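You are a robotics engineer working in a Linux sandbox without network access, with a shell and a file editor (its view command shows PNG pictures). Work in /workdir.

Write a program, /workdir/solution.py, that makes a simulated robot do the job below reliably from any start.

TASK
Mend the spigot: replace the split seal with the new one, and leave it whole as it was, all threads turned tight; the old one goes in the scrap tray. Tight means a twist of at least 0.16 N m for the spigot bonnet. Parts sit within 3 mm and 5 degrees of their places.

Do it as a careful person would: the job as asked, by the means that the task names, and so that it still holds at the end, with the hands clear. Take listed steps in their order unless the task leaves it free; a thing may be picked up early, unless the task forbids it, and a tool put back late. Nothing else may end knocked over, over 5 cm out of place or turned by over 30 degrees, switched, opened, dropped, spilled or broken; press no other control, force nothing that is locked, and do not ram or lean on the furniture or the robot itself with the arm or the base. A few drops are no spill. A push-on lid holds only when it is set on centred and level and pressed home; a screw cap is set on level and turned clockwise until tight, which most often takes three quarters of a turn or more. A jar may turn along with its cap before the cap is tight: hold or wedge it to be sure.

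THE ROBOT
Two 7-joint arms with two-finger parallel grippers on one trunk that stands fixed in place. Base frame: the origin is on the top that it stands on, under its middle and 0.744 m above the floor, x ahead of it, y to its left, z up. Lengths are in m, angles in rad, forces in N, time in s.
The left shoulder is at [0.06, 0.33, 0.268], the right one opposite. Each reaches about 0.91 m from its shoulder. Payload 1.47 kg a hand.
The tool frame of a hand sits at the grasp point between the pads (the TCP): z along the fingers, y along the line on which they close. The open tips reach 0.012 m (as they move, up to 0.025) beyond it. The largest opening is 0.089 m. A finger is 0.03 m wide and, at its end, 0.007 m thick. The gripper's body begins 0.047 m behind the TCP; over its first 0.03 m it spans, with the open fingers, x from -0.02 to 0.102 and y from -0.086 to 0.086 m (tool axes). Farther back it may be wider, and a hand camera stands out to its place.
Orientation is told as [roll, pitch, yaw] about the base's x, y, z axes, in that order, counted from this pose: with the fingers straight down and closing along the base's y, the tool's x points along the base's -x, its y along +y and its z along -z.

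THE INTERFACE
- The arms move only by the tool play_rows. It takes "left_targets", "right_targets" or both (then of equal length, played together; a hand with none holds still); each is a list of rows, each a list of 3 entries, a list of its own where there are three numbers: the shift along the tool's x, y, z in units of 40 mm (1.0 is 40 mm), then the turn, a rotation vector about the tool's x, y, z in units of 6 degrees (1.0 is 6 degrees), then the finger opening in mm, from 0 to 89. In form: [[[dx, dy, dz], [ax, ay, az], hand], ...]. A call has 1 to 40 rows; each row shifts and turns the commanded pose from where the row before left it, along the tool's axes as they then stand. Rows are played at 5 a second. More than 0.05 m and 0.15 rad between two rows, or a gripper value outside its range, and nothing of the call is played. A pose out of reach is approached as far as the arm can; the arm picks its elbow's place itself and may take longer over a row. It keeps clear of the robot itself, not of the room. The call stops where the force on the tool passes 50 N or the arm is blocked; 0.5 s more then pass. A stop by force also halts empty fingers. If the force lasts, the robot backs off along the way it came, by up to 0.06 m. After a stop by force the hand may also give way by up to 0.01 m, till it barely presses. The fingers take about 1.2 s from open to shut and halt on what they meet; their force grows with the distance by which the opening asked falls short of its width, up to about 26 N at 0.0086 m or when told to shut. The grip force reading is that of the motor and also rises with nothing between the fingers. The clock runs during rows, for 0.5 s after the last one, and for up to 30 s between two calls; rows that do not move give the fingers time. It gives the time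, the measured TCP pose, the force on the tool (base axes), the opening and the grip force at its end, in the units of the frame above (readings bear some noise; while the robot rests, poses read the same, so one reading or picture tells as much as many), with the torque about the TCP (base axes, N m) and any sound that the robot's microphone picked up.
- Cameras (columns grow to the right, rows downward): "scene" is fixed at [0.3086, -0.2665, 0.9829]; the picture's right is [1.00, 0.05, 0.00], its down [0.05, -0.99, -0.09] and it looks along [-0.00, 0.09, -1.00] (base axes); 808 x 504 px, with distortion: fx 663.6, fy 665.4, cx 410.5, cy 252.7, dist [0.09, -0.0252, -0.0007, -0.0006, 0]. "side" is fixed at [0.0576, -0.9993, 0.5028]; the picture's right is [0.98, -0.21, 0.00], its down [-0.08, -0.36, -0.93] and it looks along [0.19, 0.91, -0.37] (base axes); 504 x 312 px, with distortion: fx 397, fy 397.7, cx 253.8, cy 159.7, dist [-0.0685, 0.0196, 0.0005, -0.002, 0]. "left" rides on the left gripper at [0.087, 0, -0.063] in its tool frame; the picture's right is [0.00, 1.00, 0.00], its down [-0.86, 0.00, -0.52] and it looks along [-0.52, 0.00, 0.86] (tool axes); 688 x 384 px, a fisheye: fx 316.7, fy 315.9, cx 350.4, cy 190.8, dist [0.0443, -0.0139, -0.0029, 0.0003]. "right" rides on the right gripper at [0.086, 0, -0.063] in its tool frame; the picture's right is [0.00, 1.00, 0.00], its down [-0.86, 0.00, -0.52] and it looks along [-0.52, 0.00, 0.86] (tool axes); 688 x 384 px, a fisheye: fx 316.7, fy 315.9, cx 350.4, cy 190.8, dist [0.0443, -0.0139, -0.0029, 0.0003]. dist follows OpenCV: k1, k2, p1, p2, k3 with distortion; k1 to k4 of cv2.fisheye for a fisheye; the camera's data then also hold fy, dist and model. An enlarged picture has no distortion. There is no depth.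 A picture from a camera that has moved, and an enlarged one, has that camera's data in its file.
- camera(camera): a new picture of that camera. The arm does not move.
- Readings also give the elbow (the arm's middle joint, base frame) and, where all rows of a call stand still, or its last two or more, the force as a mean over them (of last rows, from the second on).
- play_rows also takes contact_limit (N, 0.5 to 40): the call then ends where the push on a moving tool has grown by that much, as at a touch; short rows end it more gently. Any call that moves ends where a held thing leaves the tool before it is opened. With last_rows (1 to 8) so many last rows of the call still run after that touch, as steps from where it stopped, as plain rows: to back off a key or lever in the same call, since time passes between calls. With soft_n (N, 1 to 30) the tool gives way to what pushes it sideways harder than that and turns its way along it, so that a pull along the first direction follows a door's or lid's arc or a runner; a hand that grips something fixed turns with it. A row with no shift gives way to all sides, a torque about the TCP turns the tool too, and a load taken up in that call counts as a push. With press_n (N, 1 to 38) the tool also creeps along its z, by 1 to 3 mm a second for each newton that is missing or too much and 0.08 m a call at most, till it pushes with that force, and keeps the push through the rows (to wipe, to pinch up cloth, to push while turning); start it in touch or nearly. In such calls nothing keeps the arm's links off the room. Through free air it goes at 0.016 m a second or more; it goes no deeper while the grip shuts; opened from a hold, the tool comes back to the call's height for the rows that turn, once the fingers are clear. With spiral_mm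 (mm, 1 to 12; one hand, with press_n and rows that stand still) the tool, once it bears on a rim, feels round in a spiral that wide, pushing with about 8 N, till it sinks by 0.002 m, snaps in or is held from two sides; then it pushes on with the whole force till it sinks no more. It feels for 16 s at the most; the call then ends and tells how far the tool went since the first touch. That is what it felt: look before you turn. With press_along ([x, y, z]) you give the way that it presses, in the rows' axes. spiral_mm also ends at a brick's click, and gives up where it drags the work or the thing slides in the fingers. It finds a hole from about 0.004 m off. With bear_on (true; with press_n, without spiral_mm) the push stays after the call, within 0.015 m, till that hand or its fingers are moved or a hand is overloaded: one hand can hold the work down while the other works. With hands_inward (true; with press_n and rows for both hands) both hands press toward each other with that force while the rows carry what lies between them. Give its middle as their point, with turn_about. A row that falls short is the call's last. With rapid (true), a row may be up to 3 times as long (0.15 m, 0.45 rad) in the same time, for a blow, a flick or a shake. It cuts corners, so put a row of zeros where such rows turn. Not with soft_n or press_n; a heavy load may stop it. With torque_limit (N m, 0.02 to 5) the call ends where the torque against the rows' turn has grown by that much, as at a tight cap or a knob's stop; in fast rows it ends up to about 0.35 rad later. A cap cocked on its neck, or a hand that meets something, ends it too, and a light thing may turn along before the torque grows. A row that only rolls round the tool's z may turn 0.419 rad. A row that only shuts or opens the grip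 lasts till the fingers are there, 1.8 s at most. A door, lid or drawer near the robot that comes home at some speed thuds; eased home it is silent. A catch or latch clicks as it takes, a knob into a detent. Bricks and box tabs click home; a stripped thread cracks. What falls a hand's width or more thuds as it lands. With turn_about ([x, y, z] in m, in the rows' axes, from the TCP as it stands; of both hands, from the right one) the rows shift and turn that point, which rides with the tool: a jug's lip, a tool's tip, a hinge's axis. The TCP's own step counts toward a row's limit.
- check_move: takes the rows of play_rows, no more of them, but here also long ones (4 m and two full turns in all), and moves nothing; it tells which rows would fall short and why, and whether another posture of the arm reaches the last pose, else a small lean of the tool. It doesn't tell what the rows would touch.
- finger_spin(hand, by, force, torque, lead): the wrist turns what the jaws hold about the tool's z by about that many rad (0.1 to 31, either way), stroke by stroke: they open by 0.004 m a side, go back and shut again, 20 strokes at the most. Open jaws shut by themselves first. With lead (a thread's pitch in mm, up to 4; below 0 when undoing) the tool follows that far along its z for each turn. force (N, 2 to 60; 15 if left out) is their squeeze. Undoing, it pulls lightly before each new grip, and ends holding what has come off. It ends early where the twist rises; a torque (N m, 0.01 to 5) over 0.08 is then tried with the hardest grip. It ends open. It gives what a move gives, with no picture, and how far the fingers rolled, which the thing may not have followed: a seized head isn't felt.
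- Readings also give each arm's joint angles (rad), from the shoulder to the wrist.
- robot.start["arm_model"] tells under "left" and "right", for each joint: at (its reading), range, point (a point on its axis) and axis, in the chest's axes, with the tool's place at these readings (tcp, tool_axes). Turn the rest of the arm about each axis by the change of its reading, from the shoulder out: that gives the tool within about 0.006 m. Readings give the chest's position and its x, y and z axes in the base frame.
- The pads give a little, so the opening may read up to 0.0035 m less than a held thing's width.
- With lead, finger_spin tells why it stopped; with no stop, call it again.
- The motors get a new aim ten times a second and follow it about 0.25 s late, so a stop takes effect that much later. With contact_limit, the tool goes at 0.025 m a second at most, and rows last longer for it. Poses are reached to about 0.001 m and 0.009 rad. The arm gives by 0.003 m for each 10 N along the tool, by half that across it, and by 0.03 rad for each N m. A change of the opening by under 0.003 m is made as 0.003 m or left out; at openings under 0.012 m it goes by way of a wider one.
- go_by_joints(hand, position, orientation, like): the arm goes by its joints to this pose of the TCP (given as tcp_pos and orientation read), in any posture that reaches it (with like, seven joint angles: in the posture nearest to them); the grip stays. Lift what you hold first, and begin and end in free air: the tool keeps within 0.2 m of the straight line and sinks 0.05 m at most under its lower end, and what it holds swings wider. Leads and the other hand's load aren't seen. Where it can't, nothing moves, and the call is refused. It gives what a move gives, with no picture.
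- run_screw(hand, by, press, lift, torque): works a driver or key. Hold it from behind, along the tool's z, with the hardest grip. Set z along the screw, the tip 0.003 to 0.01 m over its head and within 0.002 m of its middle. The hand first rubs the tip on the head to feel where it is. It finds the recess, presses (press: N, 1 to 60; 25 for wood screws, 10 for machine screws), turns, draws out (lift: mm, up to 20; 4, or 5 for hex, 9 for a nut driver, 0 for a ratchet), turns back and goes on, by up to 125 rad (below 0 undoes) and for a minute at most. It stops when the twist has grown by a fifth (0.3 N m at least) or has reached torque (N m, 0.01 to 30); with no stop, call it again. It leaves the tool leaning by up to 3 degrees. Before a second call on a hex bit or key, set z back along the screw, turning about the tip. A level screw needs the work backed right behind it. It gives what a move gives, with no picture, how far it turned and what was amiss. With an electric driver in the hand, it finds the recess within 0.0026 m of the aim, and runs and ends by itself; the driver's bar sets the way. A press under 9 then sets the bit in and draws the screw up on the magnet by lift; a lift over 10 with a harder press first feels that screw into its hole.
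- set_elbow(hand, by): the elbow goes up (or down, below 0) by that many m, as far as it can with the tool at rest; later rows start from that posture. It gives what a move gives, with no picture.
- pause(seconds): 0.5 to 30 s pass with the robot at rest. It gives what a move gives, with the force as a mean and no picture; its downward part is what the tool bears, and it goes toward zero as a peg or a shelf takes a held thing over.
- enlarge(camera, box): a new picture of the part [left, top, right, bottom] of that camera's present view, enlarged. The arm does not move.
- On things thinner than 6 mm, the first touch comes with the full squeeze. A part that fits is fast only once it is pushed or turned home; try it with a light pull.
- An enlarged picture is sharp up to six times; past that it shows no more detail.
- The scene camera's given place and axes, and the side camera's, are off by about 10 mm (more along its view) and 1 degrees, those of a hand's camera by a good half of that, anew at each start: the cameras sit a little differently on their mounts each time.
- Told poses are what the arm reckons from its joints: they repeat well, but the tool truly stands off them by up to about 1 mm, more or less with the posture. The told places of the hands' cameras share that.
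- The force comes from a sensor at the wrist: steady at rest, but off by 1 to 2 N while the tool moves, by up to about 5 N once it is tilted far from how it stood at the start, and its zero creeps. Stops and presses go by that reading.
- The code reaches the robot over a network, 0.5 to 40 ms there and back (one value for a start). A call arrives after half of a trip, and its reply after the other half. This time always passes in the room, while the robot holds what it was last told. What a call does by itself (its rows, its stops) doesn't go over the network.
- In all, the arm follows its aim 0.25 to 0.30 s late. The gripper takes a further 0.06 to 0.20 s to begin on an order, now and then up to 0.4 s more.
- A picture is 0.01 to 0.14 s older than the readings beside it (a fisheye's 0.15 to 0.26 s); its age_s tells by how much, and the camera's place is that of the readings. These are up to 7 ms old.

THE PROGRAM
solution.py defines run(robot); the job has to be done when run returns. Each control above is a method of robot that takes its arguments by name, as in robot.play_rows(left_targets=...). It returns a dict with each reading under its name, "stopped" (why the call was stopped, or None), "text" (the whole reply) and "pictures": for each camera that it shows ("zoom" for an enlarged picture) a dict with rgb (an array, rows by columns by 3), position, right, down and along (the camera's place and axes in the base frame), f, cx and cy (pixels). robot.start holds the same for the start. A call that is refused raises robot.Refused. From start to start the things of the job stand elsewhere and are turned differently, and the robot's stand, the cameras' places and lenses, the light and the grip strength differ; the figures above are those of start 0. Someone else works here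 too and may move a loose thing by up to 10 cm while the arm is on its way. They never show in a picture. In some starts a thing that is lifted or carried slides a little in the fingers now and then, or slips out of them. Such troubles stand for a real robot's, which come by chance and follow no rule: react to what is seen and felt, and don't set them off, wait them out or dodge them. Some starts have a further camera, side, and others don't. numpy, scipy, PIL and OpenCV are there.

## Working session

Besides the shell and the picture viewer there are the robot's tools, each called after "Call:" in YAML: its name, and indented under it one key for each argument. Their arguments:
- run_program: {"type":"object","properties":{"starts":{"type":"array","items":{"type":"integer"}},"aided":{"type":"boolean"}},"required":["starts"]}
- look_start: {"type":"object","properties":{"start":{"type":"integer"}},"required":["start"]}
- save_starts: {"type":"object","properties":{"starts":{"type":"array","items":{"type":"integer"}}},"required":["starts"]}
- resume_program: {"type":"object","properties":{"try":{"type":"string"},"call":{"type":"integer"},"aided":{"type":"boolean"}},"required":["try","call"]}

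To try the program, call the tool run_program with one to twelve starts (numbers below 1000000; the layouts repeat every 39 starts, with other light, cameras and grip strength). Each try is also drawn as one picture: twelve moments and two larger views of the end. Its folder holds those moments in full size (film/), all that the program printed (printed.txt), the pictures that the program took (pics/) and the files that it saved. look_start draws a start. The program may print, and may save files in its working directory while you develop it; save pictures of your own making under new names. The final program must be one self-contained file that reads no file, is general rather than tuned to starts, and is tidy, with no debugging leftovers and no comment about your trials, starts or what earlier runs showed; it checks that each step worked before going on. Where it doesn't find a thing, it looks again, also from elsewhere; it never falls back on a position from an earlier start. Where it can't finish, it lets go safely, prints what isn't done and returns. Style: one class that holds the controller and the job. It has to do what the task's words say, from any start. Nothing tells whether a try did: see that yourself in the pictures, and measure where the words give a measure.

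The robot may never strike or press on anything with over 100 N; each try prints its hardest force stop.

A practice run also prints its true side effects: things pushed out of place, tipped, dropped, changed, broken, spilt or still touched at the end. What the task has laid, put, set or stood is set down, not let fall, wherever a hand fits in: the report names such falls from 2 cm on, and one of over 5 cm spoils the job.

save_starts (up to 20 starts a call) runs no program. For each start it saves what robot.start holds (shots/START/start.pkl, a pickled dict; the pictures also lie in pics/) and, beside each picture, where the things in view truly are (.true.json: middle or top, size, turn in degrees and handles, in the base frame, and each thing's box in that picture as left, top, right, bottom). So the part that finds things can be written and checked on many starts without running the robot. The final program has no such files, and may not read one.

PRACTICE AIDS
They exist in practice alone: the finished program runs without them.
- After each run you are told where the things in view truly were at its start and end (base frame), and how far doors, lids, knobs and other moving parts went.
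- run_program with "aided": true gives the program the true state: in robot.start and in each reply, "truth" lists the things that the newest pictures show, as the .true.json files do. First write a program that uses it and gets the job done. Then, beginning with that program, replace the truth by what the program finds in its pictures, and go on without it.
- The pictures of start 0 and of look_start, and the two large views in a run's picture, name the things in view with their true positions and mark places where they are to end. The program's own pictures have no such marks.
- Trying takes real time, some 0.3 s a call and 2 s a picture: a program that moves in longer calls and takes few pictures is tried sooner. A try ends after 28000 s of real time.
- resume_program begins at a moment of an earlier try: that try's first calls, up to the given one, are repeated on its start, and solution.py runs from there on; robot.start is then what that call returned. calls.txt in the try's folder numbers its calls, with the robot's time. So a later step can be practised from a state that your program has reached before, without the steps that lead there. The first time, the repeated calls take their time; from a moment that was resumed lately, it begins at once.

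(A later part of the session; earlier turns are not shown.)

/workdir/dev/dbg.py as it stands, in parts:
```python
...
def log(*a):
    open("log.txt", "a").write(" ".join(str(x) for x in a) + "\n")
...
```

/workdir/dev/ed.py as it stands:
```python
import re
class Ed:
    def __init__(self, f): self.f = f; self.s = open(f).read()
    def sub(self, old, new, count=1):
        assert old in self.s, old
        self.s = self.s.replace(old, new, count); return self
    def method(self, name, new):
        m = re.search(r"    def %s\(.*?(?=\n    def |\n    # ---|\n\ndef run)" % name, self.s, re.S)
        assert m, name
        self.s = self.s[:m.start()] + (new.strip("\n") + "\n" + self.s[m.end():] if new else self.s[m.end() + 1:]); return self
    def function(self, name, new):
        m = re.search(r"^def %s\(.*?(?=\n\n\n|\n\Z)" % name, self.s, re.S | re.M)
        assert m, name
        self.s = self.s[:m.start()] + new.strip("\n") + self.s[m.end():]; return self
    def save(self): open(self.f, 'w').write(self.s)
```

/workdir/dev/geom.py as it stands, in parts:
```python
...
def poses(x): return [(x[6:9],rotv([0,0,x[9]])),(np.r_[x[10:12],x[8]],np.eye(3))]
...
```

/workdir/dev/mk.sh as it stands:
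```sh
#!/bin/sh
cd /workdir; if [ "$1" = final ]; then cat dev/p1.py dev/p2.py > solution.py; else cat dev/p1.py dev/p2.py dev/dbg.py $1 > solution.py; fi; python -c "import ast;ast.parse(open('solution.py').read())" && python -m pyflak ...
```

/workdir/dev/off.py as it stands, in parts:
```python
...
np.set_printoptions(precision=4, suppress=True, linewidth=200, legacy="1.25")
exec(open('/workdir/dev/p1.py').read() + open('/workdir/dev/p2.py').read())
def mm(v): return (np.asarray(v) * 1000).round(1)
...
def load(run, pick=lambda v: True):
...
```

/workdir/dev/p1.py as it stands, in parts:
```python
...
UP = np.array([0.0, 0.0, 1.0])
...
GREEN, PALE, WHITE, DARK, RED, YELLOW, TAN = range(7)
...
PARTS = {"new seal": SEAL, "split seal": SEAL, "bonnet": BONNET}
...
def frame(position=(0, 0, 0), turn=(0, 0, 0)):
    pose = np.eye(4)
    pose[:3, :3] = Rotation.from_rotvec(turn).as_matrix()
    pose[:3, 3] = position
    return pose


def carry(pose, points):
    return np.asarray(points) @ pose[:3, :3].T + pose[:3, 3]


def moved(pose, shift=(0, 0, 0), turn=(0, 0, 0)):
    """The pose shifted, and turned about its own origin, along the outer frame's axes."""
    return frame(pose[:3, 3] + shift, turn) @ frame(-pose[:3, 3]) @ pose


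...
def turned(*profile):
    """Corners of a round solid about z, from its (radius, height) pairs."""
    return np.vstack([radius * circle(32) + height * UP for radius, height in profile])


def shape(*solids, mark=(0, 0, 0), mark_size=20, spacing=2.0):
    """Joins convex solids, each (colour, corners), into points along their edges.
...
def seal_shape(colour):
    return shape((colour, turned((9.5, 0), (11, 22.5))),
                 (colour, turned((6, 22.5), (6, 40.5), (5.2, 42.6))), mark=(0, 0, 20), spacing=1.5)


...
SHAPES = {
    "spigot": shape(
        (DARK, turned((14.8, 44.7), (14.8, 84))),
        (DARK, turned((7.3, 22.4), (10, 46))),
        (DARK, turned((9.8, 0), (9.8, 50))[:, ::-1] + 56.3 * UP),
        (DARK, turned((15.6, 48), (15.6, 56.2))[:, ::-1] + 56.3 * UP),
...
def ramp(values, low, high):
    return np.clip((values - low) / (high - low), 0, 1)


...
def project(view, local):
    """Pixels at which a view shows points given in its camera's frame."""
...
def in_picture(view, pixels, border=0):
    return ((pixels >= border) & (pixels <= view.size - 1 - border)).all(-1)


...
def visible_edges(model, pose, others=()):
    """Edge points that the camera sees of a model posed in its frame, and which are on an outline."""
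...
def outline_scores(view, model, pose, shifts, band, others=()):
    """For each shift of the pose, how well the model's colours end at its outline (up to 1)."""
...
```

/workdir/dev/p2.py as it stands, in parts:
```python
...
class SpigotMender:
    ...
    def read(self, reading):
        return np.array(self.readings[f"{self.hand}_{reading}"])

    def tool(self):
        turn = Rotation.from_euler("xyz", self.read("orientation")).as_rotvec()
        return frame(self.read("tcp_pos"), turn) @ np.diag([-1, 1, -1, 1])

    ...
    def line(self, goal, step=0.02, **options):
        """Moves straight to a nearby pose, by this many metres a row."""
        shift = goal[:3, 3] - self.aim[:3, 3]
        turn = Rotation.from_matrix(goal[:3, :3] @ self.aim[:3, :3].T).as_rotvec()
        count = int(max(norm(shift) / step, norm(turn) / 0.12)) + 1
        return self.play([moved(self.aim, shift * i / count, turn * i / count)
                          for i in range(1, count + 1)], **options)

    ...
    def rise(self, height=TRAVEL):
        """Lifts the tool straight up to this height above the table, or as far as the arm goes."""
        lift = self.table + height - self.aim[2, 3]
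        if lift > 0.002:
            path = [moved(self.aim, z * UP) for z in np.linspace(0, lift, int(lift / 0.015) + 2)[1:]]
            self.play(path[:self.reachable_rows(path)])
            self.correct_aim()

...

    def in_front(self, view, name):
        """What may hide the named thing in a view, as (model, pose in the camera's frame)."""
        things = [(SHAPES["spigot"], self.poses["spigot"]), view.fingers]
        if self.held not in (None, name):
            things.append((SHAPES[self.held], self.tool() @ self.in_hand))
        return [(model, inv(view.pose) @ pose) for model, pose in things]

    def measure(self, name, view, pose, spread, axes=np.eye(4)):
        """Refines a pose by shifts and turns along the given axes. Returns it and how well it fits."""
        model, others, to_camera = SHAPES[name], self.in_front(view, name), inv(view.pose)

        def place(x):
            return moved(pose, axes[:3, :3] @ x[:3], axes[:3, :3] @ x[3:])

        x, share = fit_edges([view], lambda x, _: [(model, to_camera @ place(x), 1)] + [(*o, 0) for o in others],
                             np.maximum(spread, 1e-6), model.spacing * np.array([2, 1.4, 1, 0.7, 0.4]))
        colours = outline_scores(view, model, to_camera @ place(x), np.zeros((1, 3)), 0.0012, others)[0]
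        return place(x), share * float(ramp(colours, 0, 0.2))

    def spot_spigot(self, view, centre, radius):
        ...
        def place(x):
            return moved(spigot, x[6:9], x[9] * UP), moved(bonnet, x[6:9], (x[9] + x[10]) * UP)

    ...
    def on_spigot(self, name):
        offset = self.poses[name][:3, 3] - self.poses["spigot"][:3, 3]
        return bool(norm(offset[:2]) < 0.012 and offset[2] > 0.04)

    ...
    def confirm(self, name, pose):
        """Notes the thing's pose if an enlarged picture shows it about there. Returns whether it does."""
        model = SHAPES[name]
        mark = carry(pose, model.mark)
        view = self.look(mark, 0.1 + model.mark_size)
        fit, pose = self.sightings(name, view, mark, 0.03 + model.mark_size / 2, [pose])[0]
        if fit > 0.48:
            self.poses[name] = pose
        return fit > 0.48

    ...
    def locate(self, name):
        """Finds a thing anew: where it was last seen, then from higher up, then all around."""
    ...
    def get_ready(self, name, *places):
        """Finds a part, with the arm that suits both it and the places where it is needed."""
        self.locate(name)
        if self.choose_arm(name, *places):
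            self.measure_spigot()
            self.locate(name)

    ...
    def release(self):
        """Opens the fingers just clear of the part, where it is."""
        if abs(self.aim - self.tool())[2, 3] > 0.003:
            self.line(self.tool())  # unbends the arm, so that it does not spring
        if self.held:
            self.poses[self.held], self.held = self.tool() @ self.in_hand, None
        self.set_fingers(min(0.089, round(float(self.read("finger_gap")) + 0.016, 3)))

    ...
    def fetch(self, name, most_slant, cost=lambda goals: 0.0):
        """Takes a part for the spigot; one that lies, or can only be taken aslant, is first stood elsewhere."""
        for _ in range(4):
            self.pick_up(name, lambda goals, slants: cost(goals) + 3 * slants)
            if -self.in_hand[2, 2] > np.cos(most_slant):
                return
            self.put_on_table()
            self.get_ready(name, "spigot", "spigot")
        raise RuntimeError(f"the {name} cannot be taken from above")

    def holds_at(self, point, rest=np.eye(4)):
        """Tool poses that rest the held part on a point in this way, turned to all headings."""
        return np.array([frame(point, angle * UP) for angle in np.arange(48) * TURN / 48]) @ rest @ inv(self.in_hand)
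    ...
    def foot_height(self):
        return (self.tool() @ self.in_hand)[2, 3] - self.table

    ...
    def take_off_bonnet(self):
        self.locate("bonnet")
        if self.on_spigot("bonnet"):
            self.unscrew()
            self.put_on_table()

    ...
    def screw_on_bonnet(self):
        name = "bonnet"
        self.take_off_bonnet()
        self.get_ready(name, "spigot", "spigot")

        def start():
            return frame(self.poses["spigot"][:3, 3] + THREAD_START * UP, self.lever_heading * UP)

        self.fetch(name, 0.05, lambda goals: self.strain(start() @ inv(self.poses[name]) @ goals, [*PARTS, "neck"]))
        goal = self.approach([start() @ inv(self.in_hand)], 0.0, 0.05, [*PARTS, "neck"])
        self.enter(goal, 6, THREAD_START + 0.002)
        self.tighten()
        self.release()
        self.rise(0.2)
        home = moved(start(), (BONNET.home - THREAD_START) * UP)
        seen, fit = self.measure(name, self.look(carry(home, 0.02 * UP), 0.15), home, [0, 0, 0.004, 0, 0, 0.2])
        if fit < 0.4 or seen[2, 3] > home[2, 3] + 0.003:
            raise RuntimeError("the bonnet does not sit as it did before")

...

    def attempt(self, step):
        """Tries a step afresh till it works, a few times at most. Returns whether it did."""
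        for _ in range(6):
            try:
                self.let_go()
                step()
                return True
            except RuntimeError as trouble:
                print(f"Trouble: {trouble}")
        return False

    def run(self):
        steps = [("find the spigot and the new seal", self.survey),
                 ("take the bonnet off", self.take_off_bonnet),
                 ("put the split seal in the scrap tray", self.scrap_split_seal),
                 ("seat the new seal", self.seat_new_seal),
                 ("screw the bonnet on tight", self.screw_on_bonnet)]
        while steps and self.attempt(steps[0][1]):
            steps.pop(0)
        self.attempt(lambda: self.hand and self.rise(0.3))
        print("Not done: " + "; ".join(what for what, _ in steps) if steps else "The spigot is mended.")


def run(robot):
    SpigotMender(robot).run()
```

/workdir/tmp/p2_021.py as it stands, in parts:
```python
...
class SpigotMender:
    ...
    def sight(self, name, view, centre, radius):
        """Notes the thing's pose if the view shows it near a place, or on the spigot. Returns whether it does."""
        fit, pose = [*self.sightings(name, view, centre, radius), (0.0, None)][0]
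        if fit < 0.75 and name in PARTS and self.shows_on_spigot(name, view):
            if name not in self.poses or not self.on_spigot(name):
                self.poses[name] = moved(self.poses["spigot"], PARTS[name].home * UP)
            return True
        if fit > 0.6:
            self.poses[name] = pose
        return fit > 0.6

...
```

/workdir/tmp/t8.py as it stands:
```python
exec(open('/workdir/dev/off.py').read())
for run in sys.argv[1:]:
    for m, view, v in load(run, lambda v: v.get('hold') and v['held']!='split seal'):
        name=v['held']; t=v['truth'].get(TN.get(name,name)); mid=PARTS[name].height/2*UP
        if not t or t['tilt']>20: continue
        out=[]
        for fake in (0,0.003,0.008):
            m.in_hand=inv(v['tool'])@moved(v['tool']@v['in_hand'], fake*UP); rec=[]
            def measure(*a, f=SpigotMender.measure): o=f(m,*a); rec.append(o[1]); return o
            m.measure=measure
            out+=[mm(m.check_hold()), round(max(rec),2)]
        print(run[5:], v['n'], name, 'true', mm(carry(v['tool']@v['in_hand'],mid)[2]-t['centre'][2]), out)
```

View /workdir/tmp/m.png

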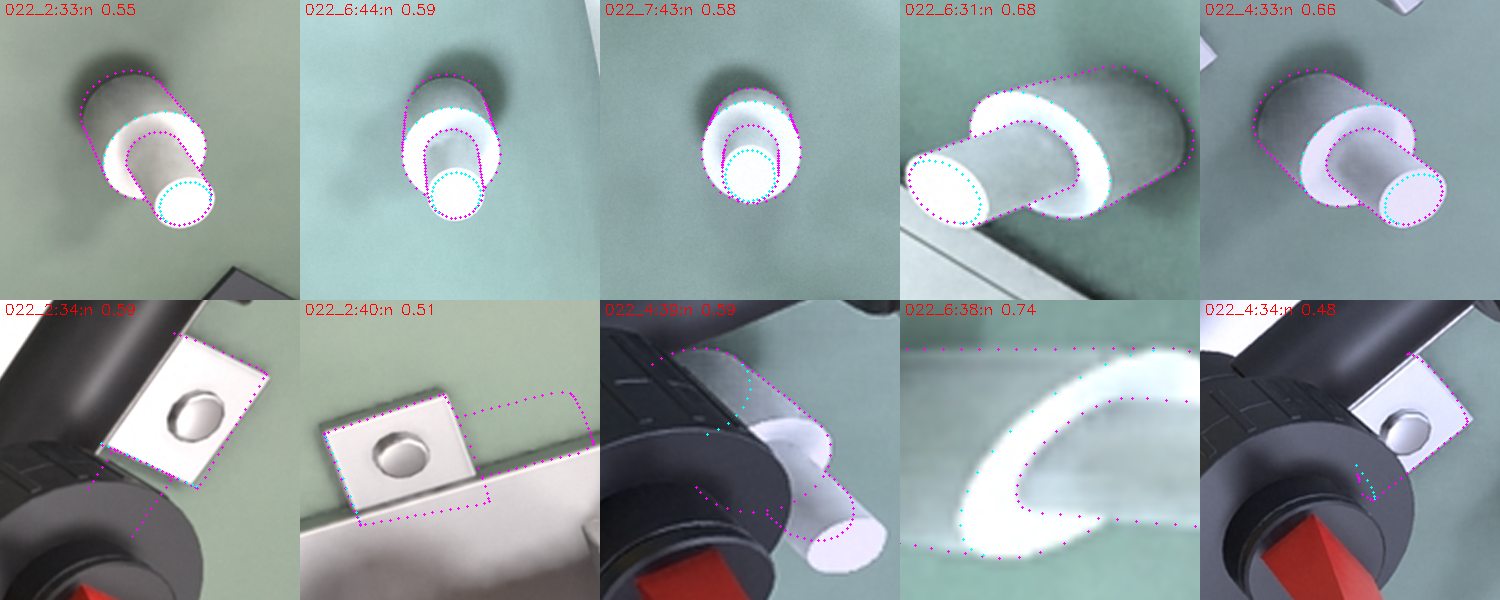

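```bash
cd /workdir && cat > tmp/t9.py <<'E'
exec(open('/workdir/dev/off.py').read())
data=[]
for run in sys.argv[1:]:
    for m, view, v in load(run, lambda v: not v['pic'].get('model') and any('seal' in a[0] for a in v.get('asks',[]))):
        name=v['asks'][0][0]; t=v['truth'].get(name)
        if not t or t['tilt']>5 or t['centre'][2]>m.table+0.04 or norm((t['centre']-v['asks'][0][1])[:2])>0.01: continue
        m.poses['bonnet']=frame((5,5,5))
        data.append((m,view,name,frame([*t['centre'][:2],m.table])))
print(len(data))
def score(p):
    SHAPES['new seal']=shape((WHITE, turned((p[0], 0), (p[1], p[2]))), (WHITE, turned((p[3], p[2]), (p[4], p[5]))), mark=(0, 0, 20), spacing=1.5)
    return np.array([m.measure(n,v,P,[.003,.003,0,0,0,0])[1] for m,v,n,P in data])
p=np.array([9.5,11,22.5,6,6,42.]); best=score(p).mean(); print(best)
for it in range(3):
  for i,st in enumerate([.4,.2,.5,.2,.2,.5]):
    for s in (st,-st):
        q=p.copy(); q[i]+=s; sc=score(q).mean()
        if sc>best: best,p=sc,q; break
  print(p,best)
print(np.sort(score(p)).round(2))
E
python tmp/t9.py runs/022* runs/021* runs/020*
```

```text
21
0.8677744907368614
[ 9.5 11.  22.5  6.   6.  42. ] 0.8677744907368614
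[ 9.5 11.  22.5  6.   6.  42. ] 0.8677744907368614
[ 9.5 11.  22.5  6.   6.  42. ] 0.8677744907368614
[0.78 0.79 0.81 0.83 0.85 0.85 0.86 0.86 0.86 0.86 0.88 0.88 0.88 0.89 0.89 0.89 0.9  0.91 0.91 0.91 0.93]
```

```bash
cd /workdir && cat > tmp/e.py <<'E'
import sys; sys.path.insert(0,'dev')
from ed import Ed
e=Ed('dev/p1.py')
e.sub('''    return shape((colour, turned((9.5, 0), (11, 22.5))),
                 (colour, turned((6, 22.5), (6, 40.5), (5.2, 42.6))), mark=(0, 0, 20), spacing=1.5)''', '''    return shape((colour, turned((9.5, 0), (11, 22.5))), (colour, turned((6, 22.5), (6, 42))),
                 mark=(0, 0, 20), spacing=1.5)''')
e.save()
e=Ed('dev/p2.py')
e.method('in_front', '''
    def in_front(self, view, name):
        """What may hide the named thing in a view, as (model, pose in the camera's frame)."""
        things = [(SHAPES["spigot"], self.poses["spigot"]), view.fingers]
        if self.held not in (None, name):
            things.append((SHAPES[self.held], self.tool() @ self.in_hand))
        if "bonnet" not in (self.held, name):
            things.append((SHAPES["bonnet"], self.poses["bonnet"]))
        return [(model, inv(view.pose) @ pose) for model, pose in things]
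''')
e.sub('''        colours = outline_scores(view, model, to_camera @ place(x), np.zeros((1, 3)), 0.0012, others)[0]
        return place(x), share * float(ramp(colours, 0, 0.2))
''', '''        seen = to_camera @ place(x)
        colours = outline_scores(view, model, seen, np.zeros((1, 3)), 0.0012, others)[0]
        shown = in_picture(view, project(view, carry(seen, model.points[visible_edges(model, seen, others)[0]])))
        whole = shown.sum() / max(1, len(visible_edges(model, seen)[0]))
        return place(x), float(share * ramp(colours, 0, 0.2) * ramp(whole, 0, 0.8 if name in PARTS else 0.5))
''')
e.sub('''        if fit > 0.48:
            self.poses[name] = pose
        return fit > 0.48''', '''        if fit > 0.58:
            self.poses[name] = pose
        return fit > 0.58''')
e.save()
E
python tmp/e.py; python tmp/t4.py "new seal,split seal,bonnet,tray" K runs/019_* runs/02*;  python tmp/t8.py runs/019* runs/021* runs/020_start8| grep seal
```

```text
new seal wide 37 47 good pct [0.35 0.53 0.78 0.81] bad pct [0.38 0.54 0.69] time 1.6
    019_0:108:n(0.35,0.35) 022_1:43:n(0.41,0.39)
new seal ZOOM 27 50 good pct [0.75 0.78 0.85 0.88] bad pct [0.   0.39 0.53] time 0.9
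    022_2:34:n(-,0.43) 022_2:40:n(-,0.49) 022_2:41:n(-,0.53) 022_4:39:n(-,0.48) 022_6:39:n(-,0.45)
split seal wide 12 39 good pct [0.71 0.72 0.84 0.84] bad pct [0.38 0.58 0.73] time 0.6
    
split seal ZOOM 3 23 good pct [0.75 0.75 0.76 0.77] bad pct [0.23 0.28 0.4 ] time 0.5
    
bonnet wide 13 20 good pct [0.82 0.84 0.92 0.94] bad pct [0.   0.34 0.36] time 2.0
    
bonnet ZOOM 6 6 good pct [0.86 0.88 0.94 0.96] bad pct [0. 0. 0.] time 0.0
    
tray wide 36 36 good pct [0.6  0.63 0.76 0.88] bad pct [0.02 0.5  0.55] time 0.2
    
tray ZOOM 6 6 good pct [0.79 0.8  0.85 0.88] bad pct [0.   0.36 0.41] time 0.2
    022_6:27:t(0.86,0.41)
019_start0 146 new seal true -0.3 [-0.0, 0.53, 2.7, 0.53, 7.9, 0.52]
019_start0 151 new seal true -0.3 [-0.0, 0.33, 2.8, 0.33, 7.7, 0.35]
019_start0 194 new seal true -0.3 [-0.0, 0.29, 2.9, 0.29, 7.9, 0.23]
019_start0 199 new seal true -0.7 [-0.0, 0.16, 2.0, 0.16, 6.9, 0.16]
019_start0 242 new seal true -0.3 [-0.0, 0.32, 2.8, 0.32, 7.7, 0.3]
019_start0 247 new seal true 0.4 [0.0, 0.2, 3.3, 0.2, 8.3, 0.2]
019_start0 290 new seal true -0.3 [0.0, 0.3, 3.1, 0.3, 8.1, 0.29]
019_start0 295 new seal true 0.3 [0.0, 0.18, 3.6, 0.18, 8.6, 0.19]
019_start0 338 new seal true -0.3 [-0.0, 0.31, 2.9, 0.31, 8.0, 0.29]
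019_start0 343 new seal true -0.3 [0.0, 0.21, 3.1, 0.21, 8.0, 0.21]
021_start16 255 new seal true -1.0 [-0.0, 0.56, 2.5, 0.56, 7.8, 0.56]
021_start16 260 new seal true -1.4 [0.0, 0.21, 3.4, 0.21, 8.3, 0.21]
021_start17 123 new seal true -1.6 [-0.0, 0.43, 2.7, 0.43, 7.3, 0.41]
021_start17 128 new seal true -1.9 [-0.0, 0.5, 2.9, 0.5, 8.1, 0.49]
020_start8 231 new seal true -0.0 [0.0, 0.52, 3.3, 0.52, 8.1, 0.52]
020_start8 238 new seal true 2.6 [2.5, 0.58, 5.5, 0.58, 10.7, 0.55]
```

```bash
cd /workdir && cat > tmp/e.py <<'E'
import sys; sys.path.insert(0,'dev')
from ed import Ed
e=Ed('dev/p2.py')
e.sub('''        if fit > 0.58:
            self.poses[name] = pose
        return fit > 0.58''', '''        if fit > 0.6:
            self.poses[name] = pose
        return fit > 0.6''')
e.sub('''        self.take_off_bonnet()
        self.get_ready(name, "spigot", "spigot")
''', '''        self.get_ready(name, "spigot", "spigot")
        if self.on_spigot(name):  # left there loose or askew
            self.take_off_bonnet()
            self.locate(name)
''')
e.sub('''    def attempt(self, step):''', '''    def withdraw(self):
        """Takes the hand clear of the work. A part that found no better place is set down where it is."""
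        if self.held:
            self.line(moved(self.aim, -self.foot_height() * UP), 0.003, contact_limit=3)
            self.release()
        if self.hand:
            self.rise(0.3)

    def attempt(self, step):''')
e.method('attempt', '''
    @staticmethod
    def attempt(tries, *actions):
        """Runs the actions, afresh after any trouble. Returns whether they went through."""
        for _ in range(tries):
            try:
                for action in actions:
                    action()
                return True
            except RuntimeError as trouble:
                print(f"Trouble: {trouble}")
        return False
''')
e.method('run', '''
    def run(self):
        steps = [("find the spigot and the new seal", self.survey),
                 ("take the bonnet off", self.take_off_bonnet),
                 ("put the split seal in the scrap tray", self.scrap_split_seal),
                 ("seat the new seal", self.seat_new_seal),
                 ("screw the bonnet on tight", self.screw_on_bonnet),
                 ("see that the split seal is still in the tray", self.scrap_split_seal)]
        while steps and self.attempt(6, self.let_go, steps[0][1]):
            steps.pop(0)
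        self.attempt(2, self.let_go)
        self.attempt(2, self.withdraw)
        print("Not done: " + "; ".join(what for what, _ in steps) if steps else "The spigot is mended.")
''')
e.save()
E
python tmp/e.py; dev/mk.sh; cat > dev/sum.sh <<'E'
#!/bin/sh
for r in "$@"; do echo "== $r"; python - "$r" <<'P'
import re,sys
L=open(sys.argv[1]+'/log.txt').read().split('\n'); o=[]
for l in L:
    if 'SPIGOT' in l: o.append('S'+' '.join((re.findall(r'ERR (\[.*?\])',l) or [''])[0].split())+' '+' '.join(l.split()[-2:]))
    elif ' hold ' in l: o.append('hold '+' '.join(l.split('slide')[1].replace('TRUE-shift','').split()))
    elif 'FINAL' in l: o.append(' '.join(l.split('bonnet')[1].split('ERR')[0].split()))
    elif '-> press' in l: o.append('p%.1f'%(1000*float(l.split()[-1])))
    elif '-> enter' in l: o.append('e'+l.split()[-1])
    elif '-> swivel' in l: a,b=map(float,re.findall(r'-?[\d.]+',l.split('range')[1])); o.append('sw%.1f'%(b-a))
    elif ' sight ' in l and 'r=0.3' not in l: o.append('z'+l.split('sight ')[1][0]+re.findall(r'\[([\d.]*)',l)[0])
    elif l.startswith('!!') or 'Error' in l: o.append('\n'+l[:150]+'\n')
print(' | '.join(o))
P
done
E
chmod +x dev/sum.sh
```

```text
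1404 solution.py
```

Call:
run_program:
  starts: [0,1,2,4]
  aided: true

```text
start 0: the program ran to its end; ended at 332 s after 224 calls; force stops 0; side effects: none; picture: runs/023_start0/film.png
truly, at the start (base frame, m): new seal middle [0.325, -0.323, 0.018], turned 71.0 degrees; spigot bonnet middle [0.26, -0.196, 0.1], turned -81.0 degrees; scrap tray top [0.201, -0.321, 0.0], turned -156.0 degrees; leaflet middle [0.498, -0.128, 0.129], turned -63.0 degrees; portion ring middle [0.38, 0.118, 0.003], turned -81.0 degrees
truly, at the end (base frame, m): new seal middle [0.26, -0.195, 0.076], turned 71.0 degrees; spigot bonnet middle [0.26, -0.196, 0.1], turned -82.0 degrees; split seal middle [0.2, -0.321, 0.022], turned -85.0 degrees; scrap tray top [0.201, -0.321, 0.0], turned -156.0 degrees; scrap tray middle [0.201, -0.321, 0.007], turned 24.0 degrees; leaflet middle [0.498, -0.128, 0.129], turned -63.0 degrees
The spigot is mended.

start 1: the program ran to its end; ended at 322 s after 228 calls; force stops 0; side effects: none; picture: runs/023_start1/film.png
truly, at the start (base frame, m): new seal middle [0.574, -0.661, 0.021], turned 75.0 degrees; spigot bonnet middle [0.456, -0.573, 0.103], turned -60.0 degrees; scrap tray top [0.334, -0.513, 0.004], turned 130.0 degrees; syrup server middle [0.335, -0.065, 0.05], turned -60.0 degrees; pump plunger middle [0.476, -0.128, 0.052], turned -60.0 degrees; pump cylinder middle [0.34, 0.087, 0.051], turned -60.0 degrees; scrap tray middle [0.334, -0.513, 0.011], turned -50.0 degrees; leaflet middle [0.585, 0.079, 0.133], turned -60.0 degrees; collar nut middle [0.392, -0.183, 0.011], turned -60.0 degrees; valve ball middle [0.237, -0.145, 0.013], turned -60.0 degrees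; valve ball middle [0.217, -0.111, 0.013], turned -60.0 degrees; pump head middle [0.315, -0.25, 0.015], turned 30.0 degrees; ball rest middle [0.227, -0.128, 0.004], turned -60.0 degrees; pump spring middle [0.293, 0.147, 0.022], turned -60.0 degrees; portion ring middle [0.458, -0.237, 0.007], turned -60.0 degrees; server lid middle [0.201, 0.047, 0.015], turned -60.0 degrees
truly, at the end (base frame, m): new seal middle [0.456, -0.573, 0.08], turned 99.0 degrees; spigot bonnet middle [0.456, -0.573, 0.103], turned -64.0 degrees; split seal middle [0.334, -0.514, 0.025], turned -64.0 degrees; scrap tray top [0.334, -0.513, 0.004], turned 130.0 degrees; scrap tray middle [0.334, -0.513, 0.011], turned -50.0 degrees; pump head middle [0.315, -0.25, 0.015], turned 30.0 degrees; leaflet middle [0.678, -0.427, 0.133], turned -69.0 degrees; pump spring middle [0.293, 0.147, 0.022], turned -60.0 degrees; portion ring middle [0.458, -0.237, 0.007], turned -60.0 degrees; pump cylinder middle [0.34, 0.087, 0.051], turned -60.0 degrees; collar nut middle [0.392, -0.183, 0.011], turned -60.0 degrees; leaflet middle [0.585, 0.079, 0.133], turned -60.0 degrees
Trouble: the new seal is no longer where it was
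The spigot is mended.

start 2: the program ran to its end; ended at 331 s after 226 calls; force stops 0; side effects: none; picture: runs/023_start2/film.png
truly, at the start (base frame, m): new seal middle [0.161, -0.214, 0.02], turned -161.0 degrees; spigot bonnet middle [0.244, -0.174, 0.102], turned -83.0 degrees; scrap tray top [0.186, -0.033, 0.002], turned 96.0 degrees; leaflet middle [0.459, -0.143, 0.131], turned -81.0 degrees; portion ring middle [0.379, 0.134, 0.005], turned -83.0 degrees; pump plunger middle [0.438, 0.226, 0.05], turned -83.0 degrees; collar nut middle [0.34, 0.21, 0.01], turned -83.0 degrees; scrap tray middle [0.186, -0.033, 0.009], turned -84.0 degrees
truly, at the end (base frame, m): new seal middle [0.244, -0.174, 0.078], turned 177.0 degrees; spigot bonnet middle [0.244, -0.174, 0.102], turned -121.0 degrees; split seal middle [0.187, -0.035, 0.024], turned -82.0 degrees; scrap tray top [0.186, -0.033, 0.002], turned 96.0 degrees; scrap tray middle [0.186, -0.033, 0.009], turned -84.0 degrees; leaflet middle [0.459, -0.143, 0.131], turned -81.0 degrees; pump head middle [0.243, 0.178, 0.013], turned 7.0 degrees; portion ring middle [0.379, 0.134, 0.005], turned -83.0 degrees; collar nut middle [0.34, 0.21, 0.01], turned -83.0 degrees; valve ball middle [0.213, 0.305, 0.011], turned -83.0 degrees; pump plunger middle [0.438, 0.226, 0.05], turned -83.0 degrees
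The spigot is mended.

start 4: the program ran to its end; ended at 492 s after 334 calls; force stops 0; side effects: none; picture: runs/023_start4/film.png
truly, at the start (base frame, m): new seal middle [0.27, -0.339, 0.022], turned -75.0 degrees; spigot bonnet middle [0.222, -0.247, 0.103], turned -90.0 degrees; scrap tray top [0.16, -0.128, 0.004], turned 128.0 degrees; leaflet middle [0.551, -0.23, 0.133], turned -94.0 degrees; portion ring middle [0.391, 0.044, 0.007], turned -90.0 degrees; pump plunger middle [0.46, 0.13, 0.052], turned -90.0 degrees; collar nut middle [0.36, 0.124, 0.012], turned -90.0 degrees; pump head middle [0.26, 0.104, 0.015], turned 0.0 degrees; scrap tray middle [0.16, -0.128, 0.011], turned -52.0 degrees; syrup server middle [0.369, 0.254, 0.05], turned -90.0 degrees
truly, at the end (base frame, m): new seal middle [0.222, -0.247, 0.08], turned -83.0 degrees; spigot bonnet middle [0.222, -0.247, 0.103], turned -90.0 degrees; split seal middle [0.162, -0.128, 0.026], turned -88.0 degrees; scrap tray top [0.16, -0.128, 0.004], turned 128.0 degrees; scrap tray middle [0.16, -0.128, 0.011], turned -52.0 degrees; pump head middle [0.26, 0.104, 0.015], turned 0.0 degrees; portion ring middle [0.391, 0.044, 0.007], turned -90.0 degrees; collar nut middle [0.36, 0.124, 0.012], turned -90.0 degrees
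The spigot is mended.
```

```bash
cd /workdir; dev/sum.sh runs/023*
```

```text
== runs/023_start0
S[-0.5 0.1 0.4] left False | zn0.36 | zn0.87 | sw4.8 | p-0.1 | zt0.89 | p0.1 | zt0.94 | zt0.86 | zt0.94 | zn0.87 | zn0.9 | hold -0.0 [ 0.3 -0.1 -0.2] tilt 0 | e79.0 | p0.3 | zb0.88 | zb0.98 | hold 0.0 [ 0.6 -0.2 -0.3] tilt 0 | e78.8 | sw4.8 | dz -0.4 dyaw -1.2 fit 0.95 | zt0.71
== runs/023_start1
S[-0. 0.5 1. ] right False | zn0.89 | sw4.8 | p0.0 | zt0.79 | p0.1 | zt0.92 | zt0.83 | zt0.9 | zn0.78 | zn0.02 | 
!! pick_up the new seal is no longer where it was
 | 
!! seat_new_seal the new seal is no longer where it was
 | zn0.8 | zn0.9 | hold 0.0 [ 0.2 -0.5 0.1] tilt 0 | e78.8 | p0.2 | zb0.91 | zb0.8 | hold 0.0 [0.3 0.2 0.1] tilt 1 | e78.8 | sw4.8 | dz -0.9 dyaw -3.5 fit 0.84 | zt0.91
== runs/023_start2
S[ 0.6 -0.6 0.7] left False | zn0.87 | sw4.8 | p-0.2 | zt0.93 | p-0.2 | zt0.96 | zt0.87 | zt0.93 | zn0.85 | zn0.89 | hold -0.0 [-0.5 -0.6 0. ] tilt 0 | e80.6 | p0.2 | zb0.89 | zb0.98 | hold 0.0 [0.8 0.3 1. ] tilt 0 | e79.0 | sw4.7 | dz 0.9 dyaw 4.4 fit 0.59 | zt1.0
== runs/023_start4
S[0.5 0. 1.6] left False | zn0.91 | sw3.4 | p-0.2 | zt0.91 | p0.0 | zt0.76 | zt0.71 | zt0.77 | zn0.83 | zn0.92 | hold 0.0 [ 0.9 -0.4 0.6] tilt 1 | e79.3 | p-0.2 | zb0.96 | zb0.91 | hold 0.0 [0.5 0.1 0.1] tilt 0 | e78.9 | sw0.8 | dz -0.2 dyaw -1.8 fit 0.86 | zt0.9
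```

```bash
cd /workdir && sed -n '/^screw_on_bonnet/,$p' runs/023_start2/log.txt | cut -c1-190
```

```text
screw_on_bonnet
locate bonnet
   #158 t=219.7 n=6  xy=[ 281.2 -279.2] h=197.3 sw=-0.34 ln=0.17 F=[-0.5, 0.1, -0.1] Tz=0.0 gap=15.9 gf=0.0 
   #159 sight bonnet r=0.3 [0.9] [ 306.5 -303.5   -1.4] tilt 0 ERR [ 1.5 -0.5  0.6] yaw 90 truetilt 0 0.0s
   #160 sight bonnet r=0.038 [0.89] [ 305.8 -302.8   -1.4] tilt 0 ERR [0.8 0.2 0.6] yaw 90 truetilt 0 0.0s
choose_arm bonnet spigot spigot
   -> choose_arm 0.0
pick_up bonnet
   #161 t=221.9 n=3  xy=[ 281.2 -279.1] h=197.3 sw=-0.34 ln=0.17 F=[-0.5, 0.2, -0.1] Tz=0.0 gap=60.0 gf=0.0 
   #163 t=225.1 n=13  xy=[ 305.9 -303.3] h=110.8 sw=-1.55 ln=0.00 F=[-0.4, -0.2, -0.3] Tz=0.0 gap=60.0 gf=0.1 
   #164 sight bonnet r=0.038 [0.98] [ 306.1 -302.9   -1.4] tilt 0 ERR [1.1 0.  0.6] yaw 90 truetilt 0 0.0s
   #165 t=229.5 n=19 {'contact_limit': 6} xy=[ 306. -303.] h=26.9 sw=-1.55 ln=0.00 F=[-0.6, 0.0, -0.1] Tz=0.0 gap=60.0 gf=0.0 
   #166 t=231.3 n=3  xy=[ 306. -303.] h=27.0 sw=-1.55 ln=0.00 F=[-0.6, -0.2, -0.1] Tz=0.0 gap=39.6 gf=27.3 
   #168 t=234.2 n=12  xy=[ 306.  -303.3] h=175.0 sw=-1.55 ln=0.00 F=[-0.5, 0.2, -0.6] Tz=-0.01 gap=39.6 gf=27.3 
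   #170 t=236.2 n=7  xy=[ 243.7 -174.2] h=156.4 sw=-1.74 ln=0.00 F=[-0.4, -0.1, -0.5] Tz=0.0 gap=39.6 gf=27.4 
enter 6
   #171 hold bonnet slide 0.0 TRUE-shift [0.8 0.3 1. ] tilt 0
   #172 t=238.8 n=10 {'contact_limit': 6} xy=[ 243.2 -174.4] h=117.0 sw=-1.74 ln=0.00 F=[-0.4, 0.0, -0.7] Tz=-0.01 gap=39.6 gf=27.6 
   #173 t=241.9 n=20 {'contact_limit': 6} xy=[ 244.3 -174.2] h=106.0 sw=-1.74 ln=0.00 F=[0.3, -1.5, -3.3] Tz=0.01 gap=39.6 gf=27.5 STOP13 
   -> enter foot 79.0
tighten
swivel_range
   -> swivel_range [-2.3384  2.3116]
   #176 t=243.1 n=3  xy=[ 244.  -174.6] h=106.1 sw=-1.74 ln=0.00 F=[-0.2, -0.2, 0.5] Tz=0.01 gap=39.6 gf=26.9 
   #177 t=244.4 n=4 {'torque_limit': 0.2} xy=[ 243.9 -174.3] h=106.1 sw=-2.34 ln=0.00 F=[-0.2, 0.0, -0.2] Tz=0.0 gap=39.6 gf=27.1 
      axis [ 244.1 -174.3]
   #178 t=245.9 n=3  xy=[ 243.9 -174.3] h=106.0 sw=-2.34 ln=0.00 F=[-0.6, 0.3, 0.0] Tz=0.0 gap=56.1 gf=0.1 
   #179 t=247.1 n=3  xy=[ 243.9 -174.3] h=106.0 sw=-2.34 ln=0.00 F=[-0.6, -0.1, -0.1] Tz=0.0 gap=56.1 gf=0.1 
   #180 t=250.8 n=16  xy=[ 243.2 -174.6] h=105.7 sw=2.32 ln=0.00 F=[-0.6, 0.0, -0.2] Tz=0.0 gap=56.1 gf=0.0 
   #181 t=252.6 n=3  xy=[ 243.7 -175. ] h=105.8 sw=2.32 ln=0.00 F=[-0.5, 0.0, 0.2] Tz=0.0 gap=39.9 gf=26.7 
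   #182 t=256.3 n=16 {'torque_limit': 0.2} xy=[ 244.8 -174.6] h=104.1 sw=-2.34 ln=0.00 F=[2.8, -0.9, -0.2] Tz=-0.03 gap=39.9 gf=27.2 
      axis [ 244.1 -174.3]
   #183 t=257.9 n=3  xy=[ 243.  -174.5] h=104.5 sw=-2.34 ln=0.00 F=[-0.4, -0.1, -0.3] Tz=0.0 gap=56.1 gf=0.2 
   #184 t=259.0 n=3  xy=[ 244.2 -175.1] h=104.5 sw=-2.34 ln=0.00 F=[-0.5, -0.2, -0.3] Tz=-0.01 gap=56.1 gf=0.0 
   #185 t=262.8 n=16  xy=[ 243.7 -174.5] h=104.2 sw=2.31 ln=0.00 F=[-0.4, 0.0, -0.3] Tz=0.0 gap=56.1 gf=0.1 
   #186 t=264.5 n=3  xy=[ 244.1 -174.7] h=104.3 sw=2.31 ln=0.00 F=[-0.3, -0.2, 0.0] Tz=0.0 gap=39.9 gf=27.1 
   #187 t=268.6 n=16 {'torque_limit': 0.2} xy=[ 244.3 -174.5] h=102.7 sw=-2.34 ln=0.00 F=[2.4, 2.1, -0.1] Tz=0.01 gap=39.9 gf=27.0 
      axis [ 244.  -174.3]
   #188 t=270.2 n=3  xy=[ 243.7 -174.9] h=102.8 sw=-2.34 ln=0.00 F=[-0.2, 0.0, -0.2] Tz=-0.01 gap=56.1 gf=0.0 
   #189 t=271.3 n=3  xy=[ 243.7 -174.9] h=102.8 sw=-2.34 ln=0.00 F=[-0.3, -0.2, -0.2] Tz=0.0 gap=56.1 gf=0.1 
   #190 t=275.1 n=16  xy=[ 243.8 -174.2] h=103.2 sw=2.31 ln=0.00 F=[-0.5, 0.1, -0.2] Tz=0.0 gap=56.1 gf=0.1 
   #191 t=276.6 n=3  xy=[ 244.1 -174.3] h=103.3 sw=2.31 ln=0.00 F=[-0.6, 0.2, 0.0] Tz=-0.01 gap=39.9 gf=27.0 
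   #192 t=280.4 n=16 {'torque_limit': 0.2} xy=[ 244.2 -174.3] h=101.9 sw=-2.34 ln=0.00 F=[-0.3, 0.0, -0.1] Tz=0.0 gap=39.9 gf=27.1 
      axis [ 244.1 -174.3]
   #193 t=281.9 n=3  xy=[ 244.2 -174.3] h=101.8 sw=-2.34 ln=0.00 F=[-0.5, 0.1, -0.2] Tz=0.0 gap=56.1 gf=0.0 
   #194 t=283.1 n=3  xy=[ 244.2 -174.3] h=101.8 sw=-2.34 ln=0.00 F=[-0.5, 0.1, -0.2] Tz=0.0 gap=56.1 gf=0.1 
   #195 t=286.8 n=16  xy=[ 243.9 -174.3] h=101.3 sw=2.32 ln=0.01 F=[-0.7, 0.1, 0.0] Tz=-0.01 gap=56.1 gf=0.0 
   #196 t=288.5 n=3  xy=[ 244.1 -174.4] h=101.4 sw=2.32 ln=0.01 F=[-0.7, 0.1, 0.3] Tz=-0.01 gap=39.6 gf=28.0 
   #197 t=291.3 n=11 {'torque_limit': 0.2} xy=[ 244.  -174.3] h=100.4 sw=-0.73 ln=0.00 F=[-0.9, 0.4, -0.2] Tz=-0.03 gap=39.6 gf=28.1 
      axis [ 244.  -174.3]
   #198 t=300.4 n=35 {'torque_limit': 0.2} xy=[ 244.2 -174.4] h=99.9 sw=-2.33 ln=0.00 F=[-0.2, -1.1, -0.4] Tz=0.17 gap=39.6 gf=28.2 
      axis [ 244.  -174.3]
   #199 t=302.4 n=3  xy=[ 244.3 -174.4] h=99.9 sw=-2.36 ln=0.01 F=[-0.1, -2.0, -2.7] Tz=0.15 gap=39.6 gf=28.1 
   #200 t=304.7 n=3  xy=[ 243.6 -174.6] h=100.3 sw=-2.36 ln=0.01 F=[-0.4, 0.1, -0.2] Tz=0.0 gap=55.5 gf=0.0 
   #201 t=305.8 n=3  xy=[ 243.6 -174.8] h=100.5 sw=-2.36 ln=0.00 F=[-0.9, 0.3, -0.2] Tz=0.0 gap=55.5 gf=0.1 
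   #202 t=307.4 n=5  xy=[ 244.  -174.8] h=100.9 sw=-1.34 ln=0.01 F=[-0.6, 0.2, -0.3] Tz=-0.01 gap=55.5 gf=0.0 
   #203 t=309.1 n=3  xy=[ 243.9 -174.6] h=100.9 sw=-1.34 ln=0.01 F=[-1.1, 1.0, 0.2] Tz=-0.02 gap=39.3 gf=27.9 
   #204 t=310.3 n=3  xy=[ 243.9 -174.6] h=100.9 sw=-1.36 ln=0.01 F=[-0.9, 0.1, -0.1] Tz=0.22 gap=39.3 gf=28.3 
   #205 t=311.4 n=3  xy=[ 244.  -174.4] h=100.8 sw=-1.39 ln=0.00 F=[-0.1, 0.2, -0.2] Tz=0.14 gap=39.3 gf=28.3 
   #206 t=312.5 n=3  xy=[ 243.9 -174.5] h=100.8 sw=-1.42 ln=0.00 F=[-0.8, 0.1, -0.1] Tz=0.14 gap=38.7 gf=27.4 
   #207 t=313.7 n=3  xy=[ 244.1 -174.3] h=100.9 sw=-1.45 ln=0.00 F=[-0.3, 0.3, -0.3] Tz=0.22 gap=38.7 gf=28.0 
   #208 t=314.8 n=3  xy=[ 244.1 -174.4] h=100.8 sw=-1.48 ln=0.00 F=[-0.4, 0.2, -0.2] Tz=0.25 gap=38.7 gf=27.9 
   #209 t=316.0 n=3  xy=[ 244.1 -174.4] h=100.8 sw=-1.51 ln=0.00 F=[-0.6, 0.4, -0.3] Tz=0.26 gap=38.7 gf=27.8 
   #210 t=317.1 n=3  xy=[ 244.1 -174.4] h=100.8 sw=-1.54 ln=0.00 F=[-0.7, 0.2, -0.3] Tz=0.28 gap=38.7 gf=27.9 
   #211 t=318.3 n=3  xy=[ 244.1 -174.4] h=100.8 sw=-1.57 ln=0.00 F=[-0.5, 0.5, -0.1] Tz=0.28 gap=38.7 gf=28.8 
   #212 t=319.4 n=3  xy=[ 244.1 -174.4] h=100.8 sw=-1.60 ln=0.00 F=[-0.8, -0.1, -0.3] Tz=0.28 gap=38.7 gf=27.9 
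   #213 t=320.6 n=3  xy=[ 244.1 -174.4] h=100.8 sw=-1.63 ln=0.00 F=[-0.8, 0.3, -0.2] Tz=0.26 gap=38.7 gf=27.7 
   #214 t=321.7 n=3  xy=[ 244.1 -174.4] h=100.8 sw=-1.66 ln=0.00 F=[-1.1, -0.2, -0.1] Tz=0.32 gap=38.7 gf=27.9 
   #215 t=322.9 n=3  xy=[ 244.7 -174.2] h=100.8 sw=-1.68 ln=0.00 F=[0.3, 0.1, -0.1] Tz=0.57 gap=38.7 gf=28.7 
   #216 t=324.4 n=3  xy=[ 243.8 -174.6] h=100.8 sw=-1.70 ln=0.00 F=[-0.7, 0.2, -0.2] Tz=0.0 gap=55.2 gf=0.1 
   #218 t=326.7 n=9  xy=[ 244.2 -174.6] h=201.1 sw=-1.70 ln=0.00 F=[-0.6, 0.5, -0.1] Tz=0.0 gap=55.2 gf=0.1 
   #219 FINAL bonnet dz 0.9 dyaw 4.4 fit 0.59 ERR [ 0.  -0.3  1.5] yaw 132 truetilt 0
scrap_split_seal
locate tray
   #221 t=328.8 n=7  xy=[186.3 -34.5] h=200.3 sw=-1.75 ln=0.00 F=[-0.7, 0.3, -0.3] Tz=0.0 gap=55.2 gf=0.0 
   #222 sight tray r=0.3 [0.85] [186.2 -34.2  -1.5] tilt 0 ERR [ 0.2 -1.2  0.5] yaw -180 truetilt 0 0.0s
   #223 sight tray r=0.075 [1.0] [186.9 -33.8  -1.5] tilt 0 ERR [ 0.9 -0.8  0.5] yaw -180 truetilt 0 0.0s
shows_in_tray
   -> shows_in_tray 1.0
   #226 t=331.3 n=9  xy=[186.3 -34.2] h=301.1 sw=-1.75 ln=0.00 F=[-0.5, 0.4, -0.2] Tz=-0.01 gap=55.2 gf=0.0 
```

```bash
cd /workdir && for r in 023_start0 023_start1 023_start4 021_start17; do echo $r; grep -B3 -A5 "^tighten" runs/$r/log.txt | grep "#" | cut -c1-170; done
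```

```text
023_start0
   #177 t=248.2 n=10 {'contact_limit': 6} xy=[ 258.9 -195.6] h=118.6 sw=-1.79 ln=0.01 F=[-0.4, -0.1, 0.2] Tz=0.01 gap=39.9 gf=24.9 
   #178 t=252.2 n=20 {'contact_limit': 6} xy=[ 258.9 -195.9] h=106.9 sw=-1.79 ln=0.00 F=[0.4, 0.2, 1.3] Tz=0.02 gap=39.9 gf=24.9 STOP18 
   #181 t=253.4 n=3  xy=[ 258.9 -195.9] h=106.9 sw=-1.79 ln=0.00 F=[0.0, 1.0, 3.4] Tz=0.02 gap=39.9 gf=25.2 
   #182 t=254.8 n=4 {'torque_limit': 0.2} xy=[ 258.9 -195.6] h=106.7 sw=-2.39 ln=0.00 F=[-0.4, 1.0, 3.4] Tz=0.04 gap=39.9 gf=25.2 
023_start1
   #178 t=239.3 n=10 {'contact_limit': 6} xy=[ 455.6 -573.4] h=118.4 sw=1.07 ln=0.00 F=[-0.2, 0.3, -0.4] Tz=-0.01 gap=40.0 gf=26.7 
   #179 t=243.3 n=20 {'contact_limit': 6} xy=[ 455.6 -573.1] h=106.9 sw=1.07 ln=0.00 F=[-0.3, 0.4, 0.3] Tz=0.0 gap=40.0 gf=26.8 STOP18 
   #182 t=244.5 n=3  xy=[ 455.6 -573.1] h=106.9 sw=1.07 ln=0.00 F=[-1.1, 0.5, 2.5] Tz=-0.01 gap=40.0 gf=26.9 
   #183 t=247.4 n=12 {'torque_limit': 0.2} xy=[ 456.3 -573.1] h=105.5 sw=-2.37 ln=0.00 F=[-0.4, 2.7, 2.8] Tz=0.03 gap=40.0 gf=27.4 
023_start4
   #183 t=264.9 n=10 {'contact_limit': 6} xy=[ 222.9 -247.1] h=117.8 sw=-1.93 ln=0.00 F=[0.0, 0.1, -0.2] Tz=0.0 gap=39.6 gf=27.9 
   #184 t=268.9 n=20 {'contact_limit': 6} xy=[ 223.2 -247.1] h=107.0 sw=-1.93 ln=0.00 F=[0.2, 0.7, 0.4] Tz=-0.01 gap=39.6 gf=27.3 STOP17 
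   #187 t=270.1 n=3  xy=[ 223.2 -247.1] h=107.0 sw=-1.93 ln=0.00 F=[-0.1, 1.2, 2.7] Tz=-0.01 gap=39.6 gf=28.2 
   #188 t=271.6 n=4 {'torque_limit': 0.2} xy=[ 223.1 -247.2] h=106.9 sw=-2.39 ln=0.00 F=[-0.4, 1.9, 2.5] Tz=0.01 gap=39.6 gf=28.3 
021_start17
   #179 t=260.5 n=10 {'contact_limit': 6} xy=[512.7 854.1] h=118.4 sw=0.03 ln=0.00 F=[-0.6, 0.0, -0.1] Tz=-0.01 gap=39.7 gf=27.1 
   #180 t=264.8 n=20 {'contact_limit': 6} xy=[512.6 853.7] h=106.9 sw=0.03 ln=0.00 F=[0.1, 0.3, 0.4] Tz=-0.01 gap=39.7 gf=27.5 STOP19 
   #183 t=266.0 n=3  xy=[512.6 853.7] h=106.9 sw=0.03 ln=0.00 F=[-0.7, 0.0, 2.4] Tz=-0.01 gap=39.7 gf=26.9 
   #184 t=268.4 n=9 {'torque_limit': 0.2} xy=[513.  854.7] h=106.1 sw=-2.37 ln=0.01 F=[-0.3, 0.5, 2.4] Tz=0.02 gap=39.7 gf=27.2 
```

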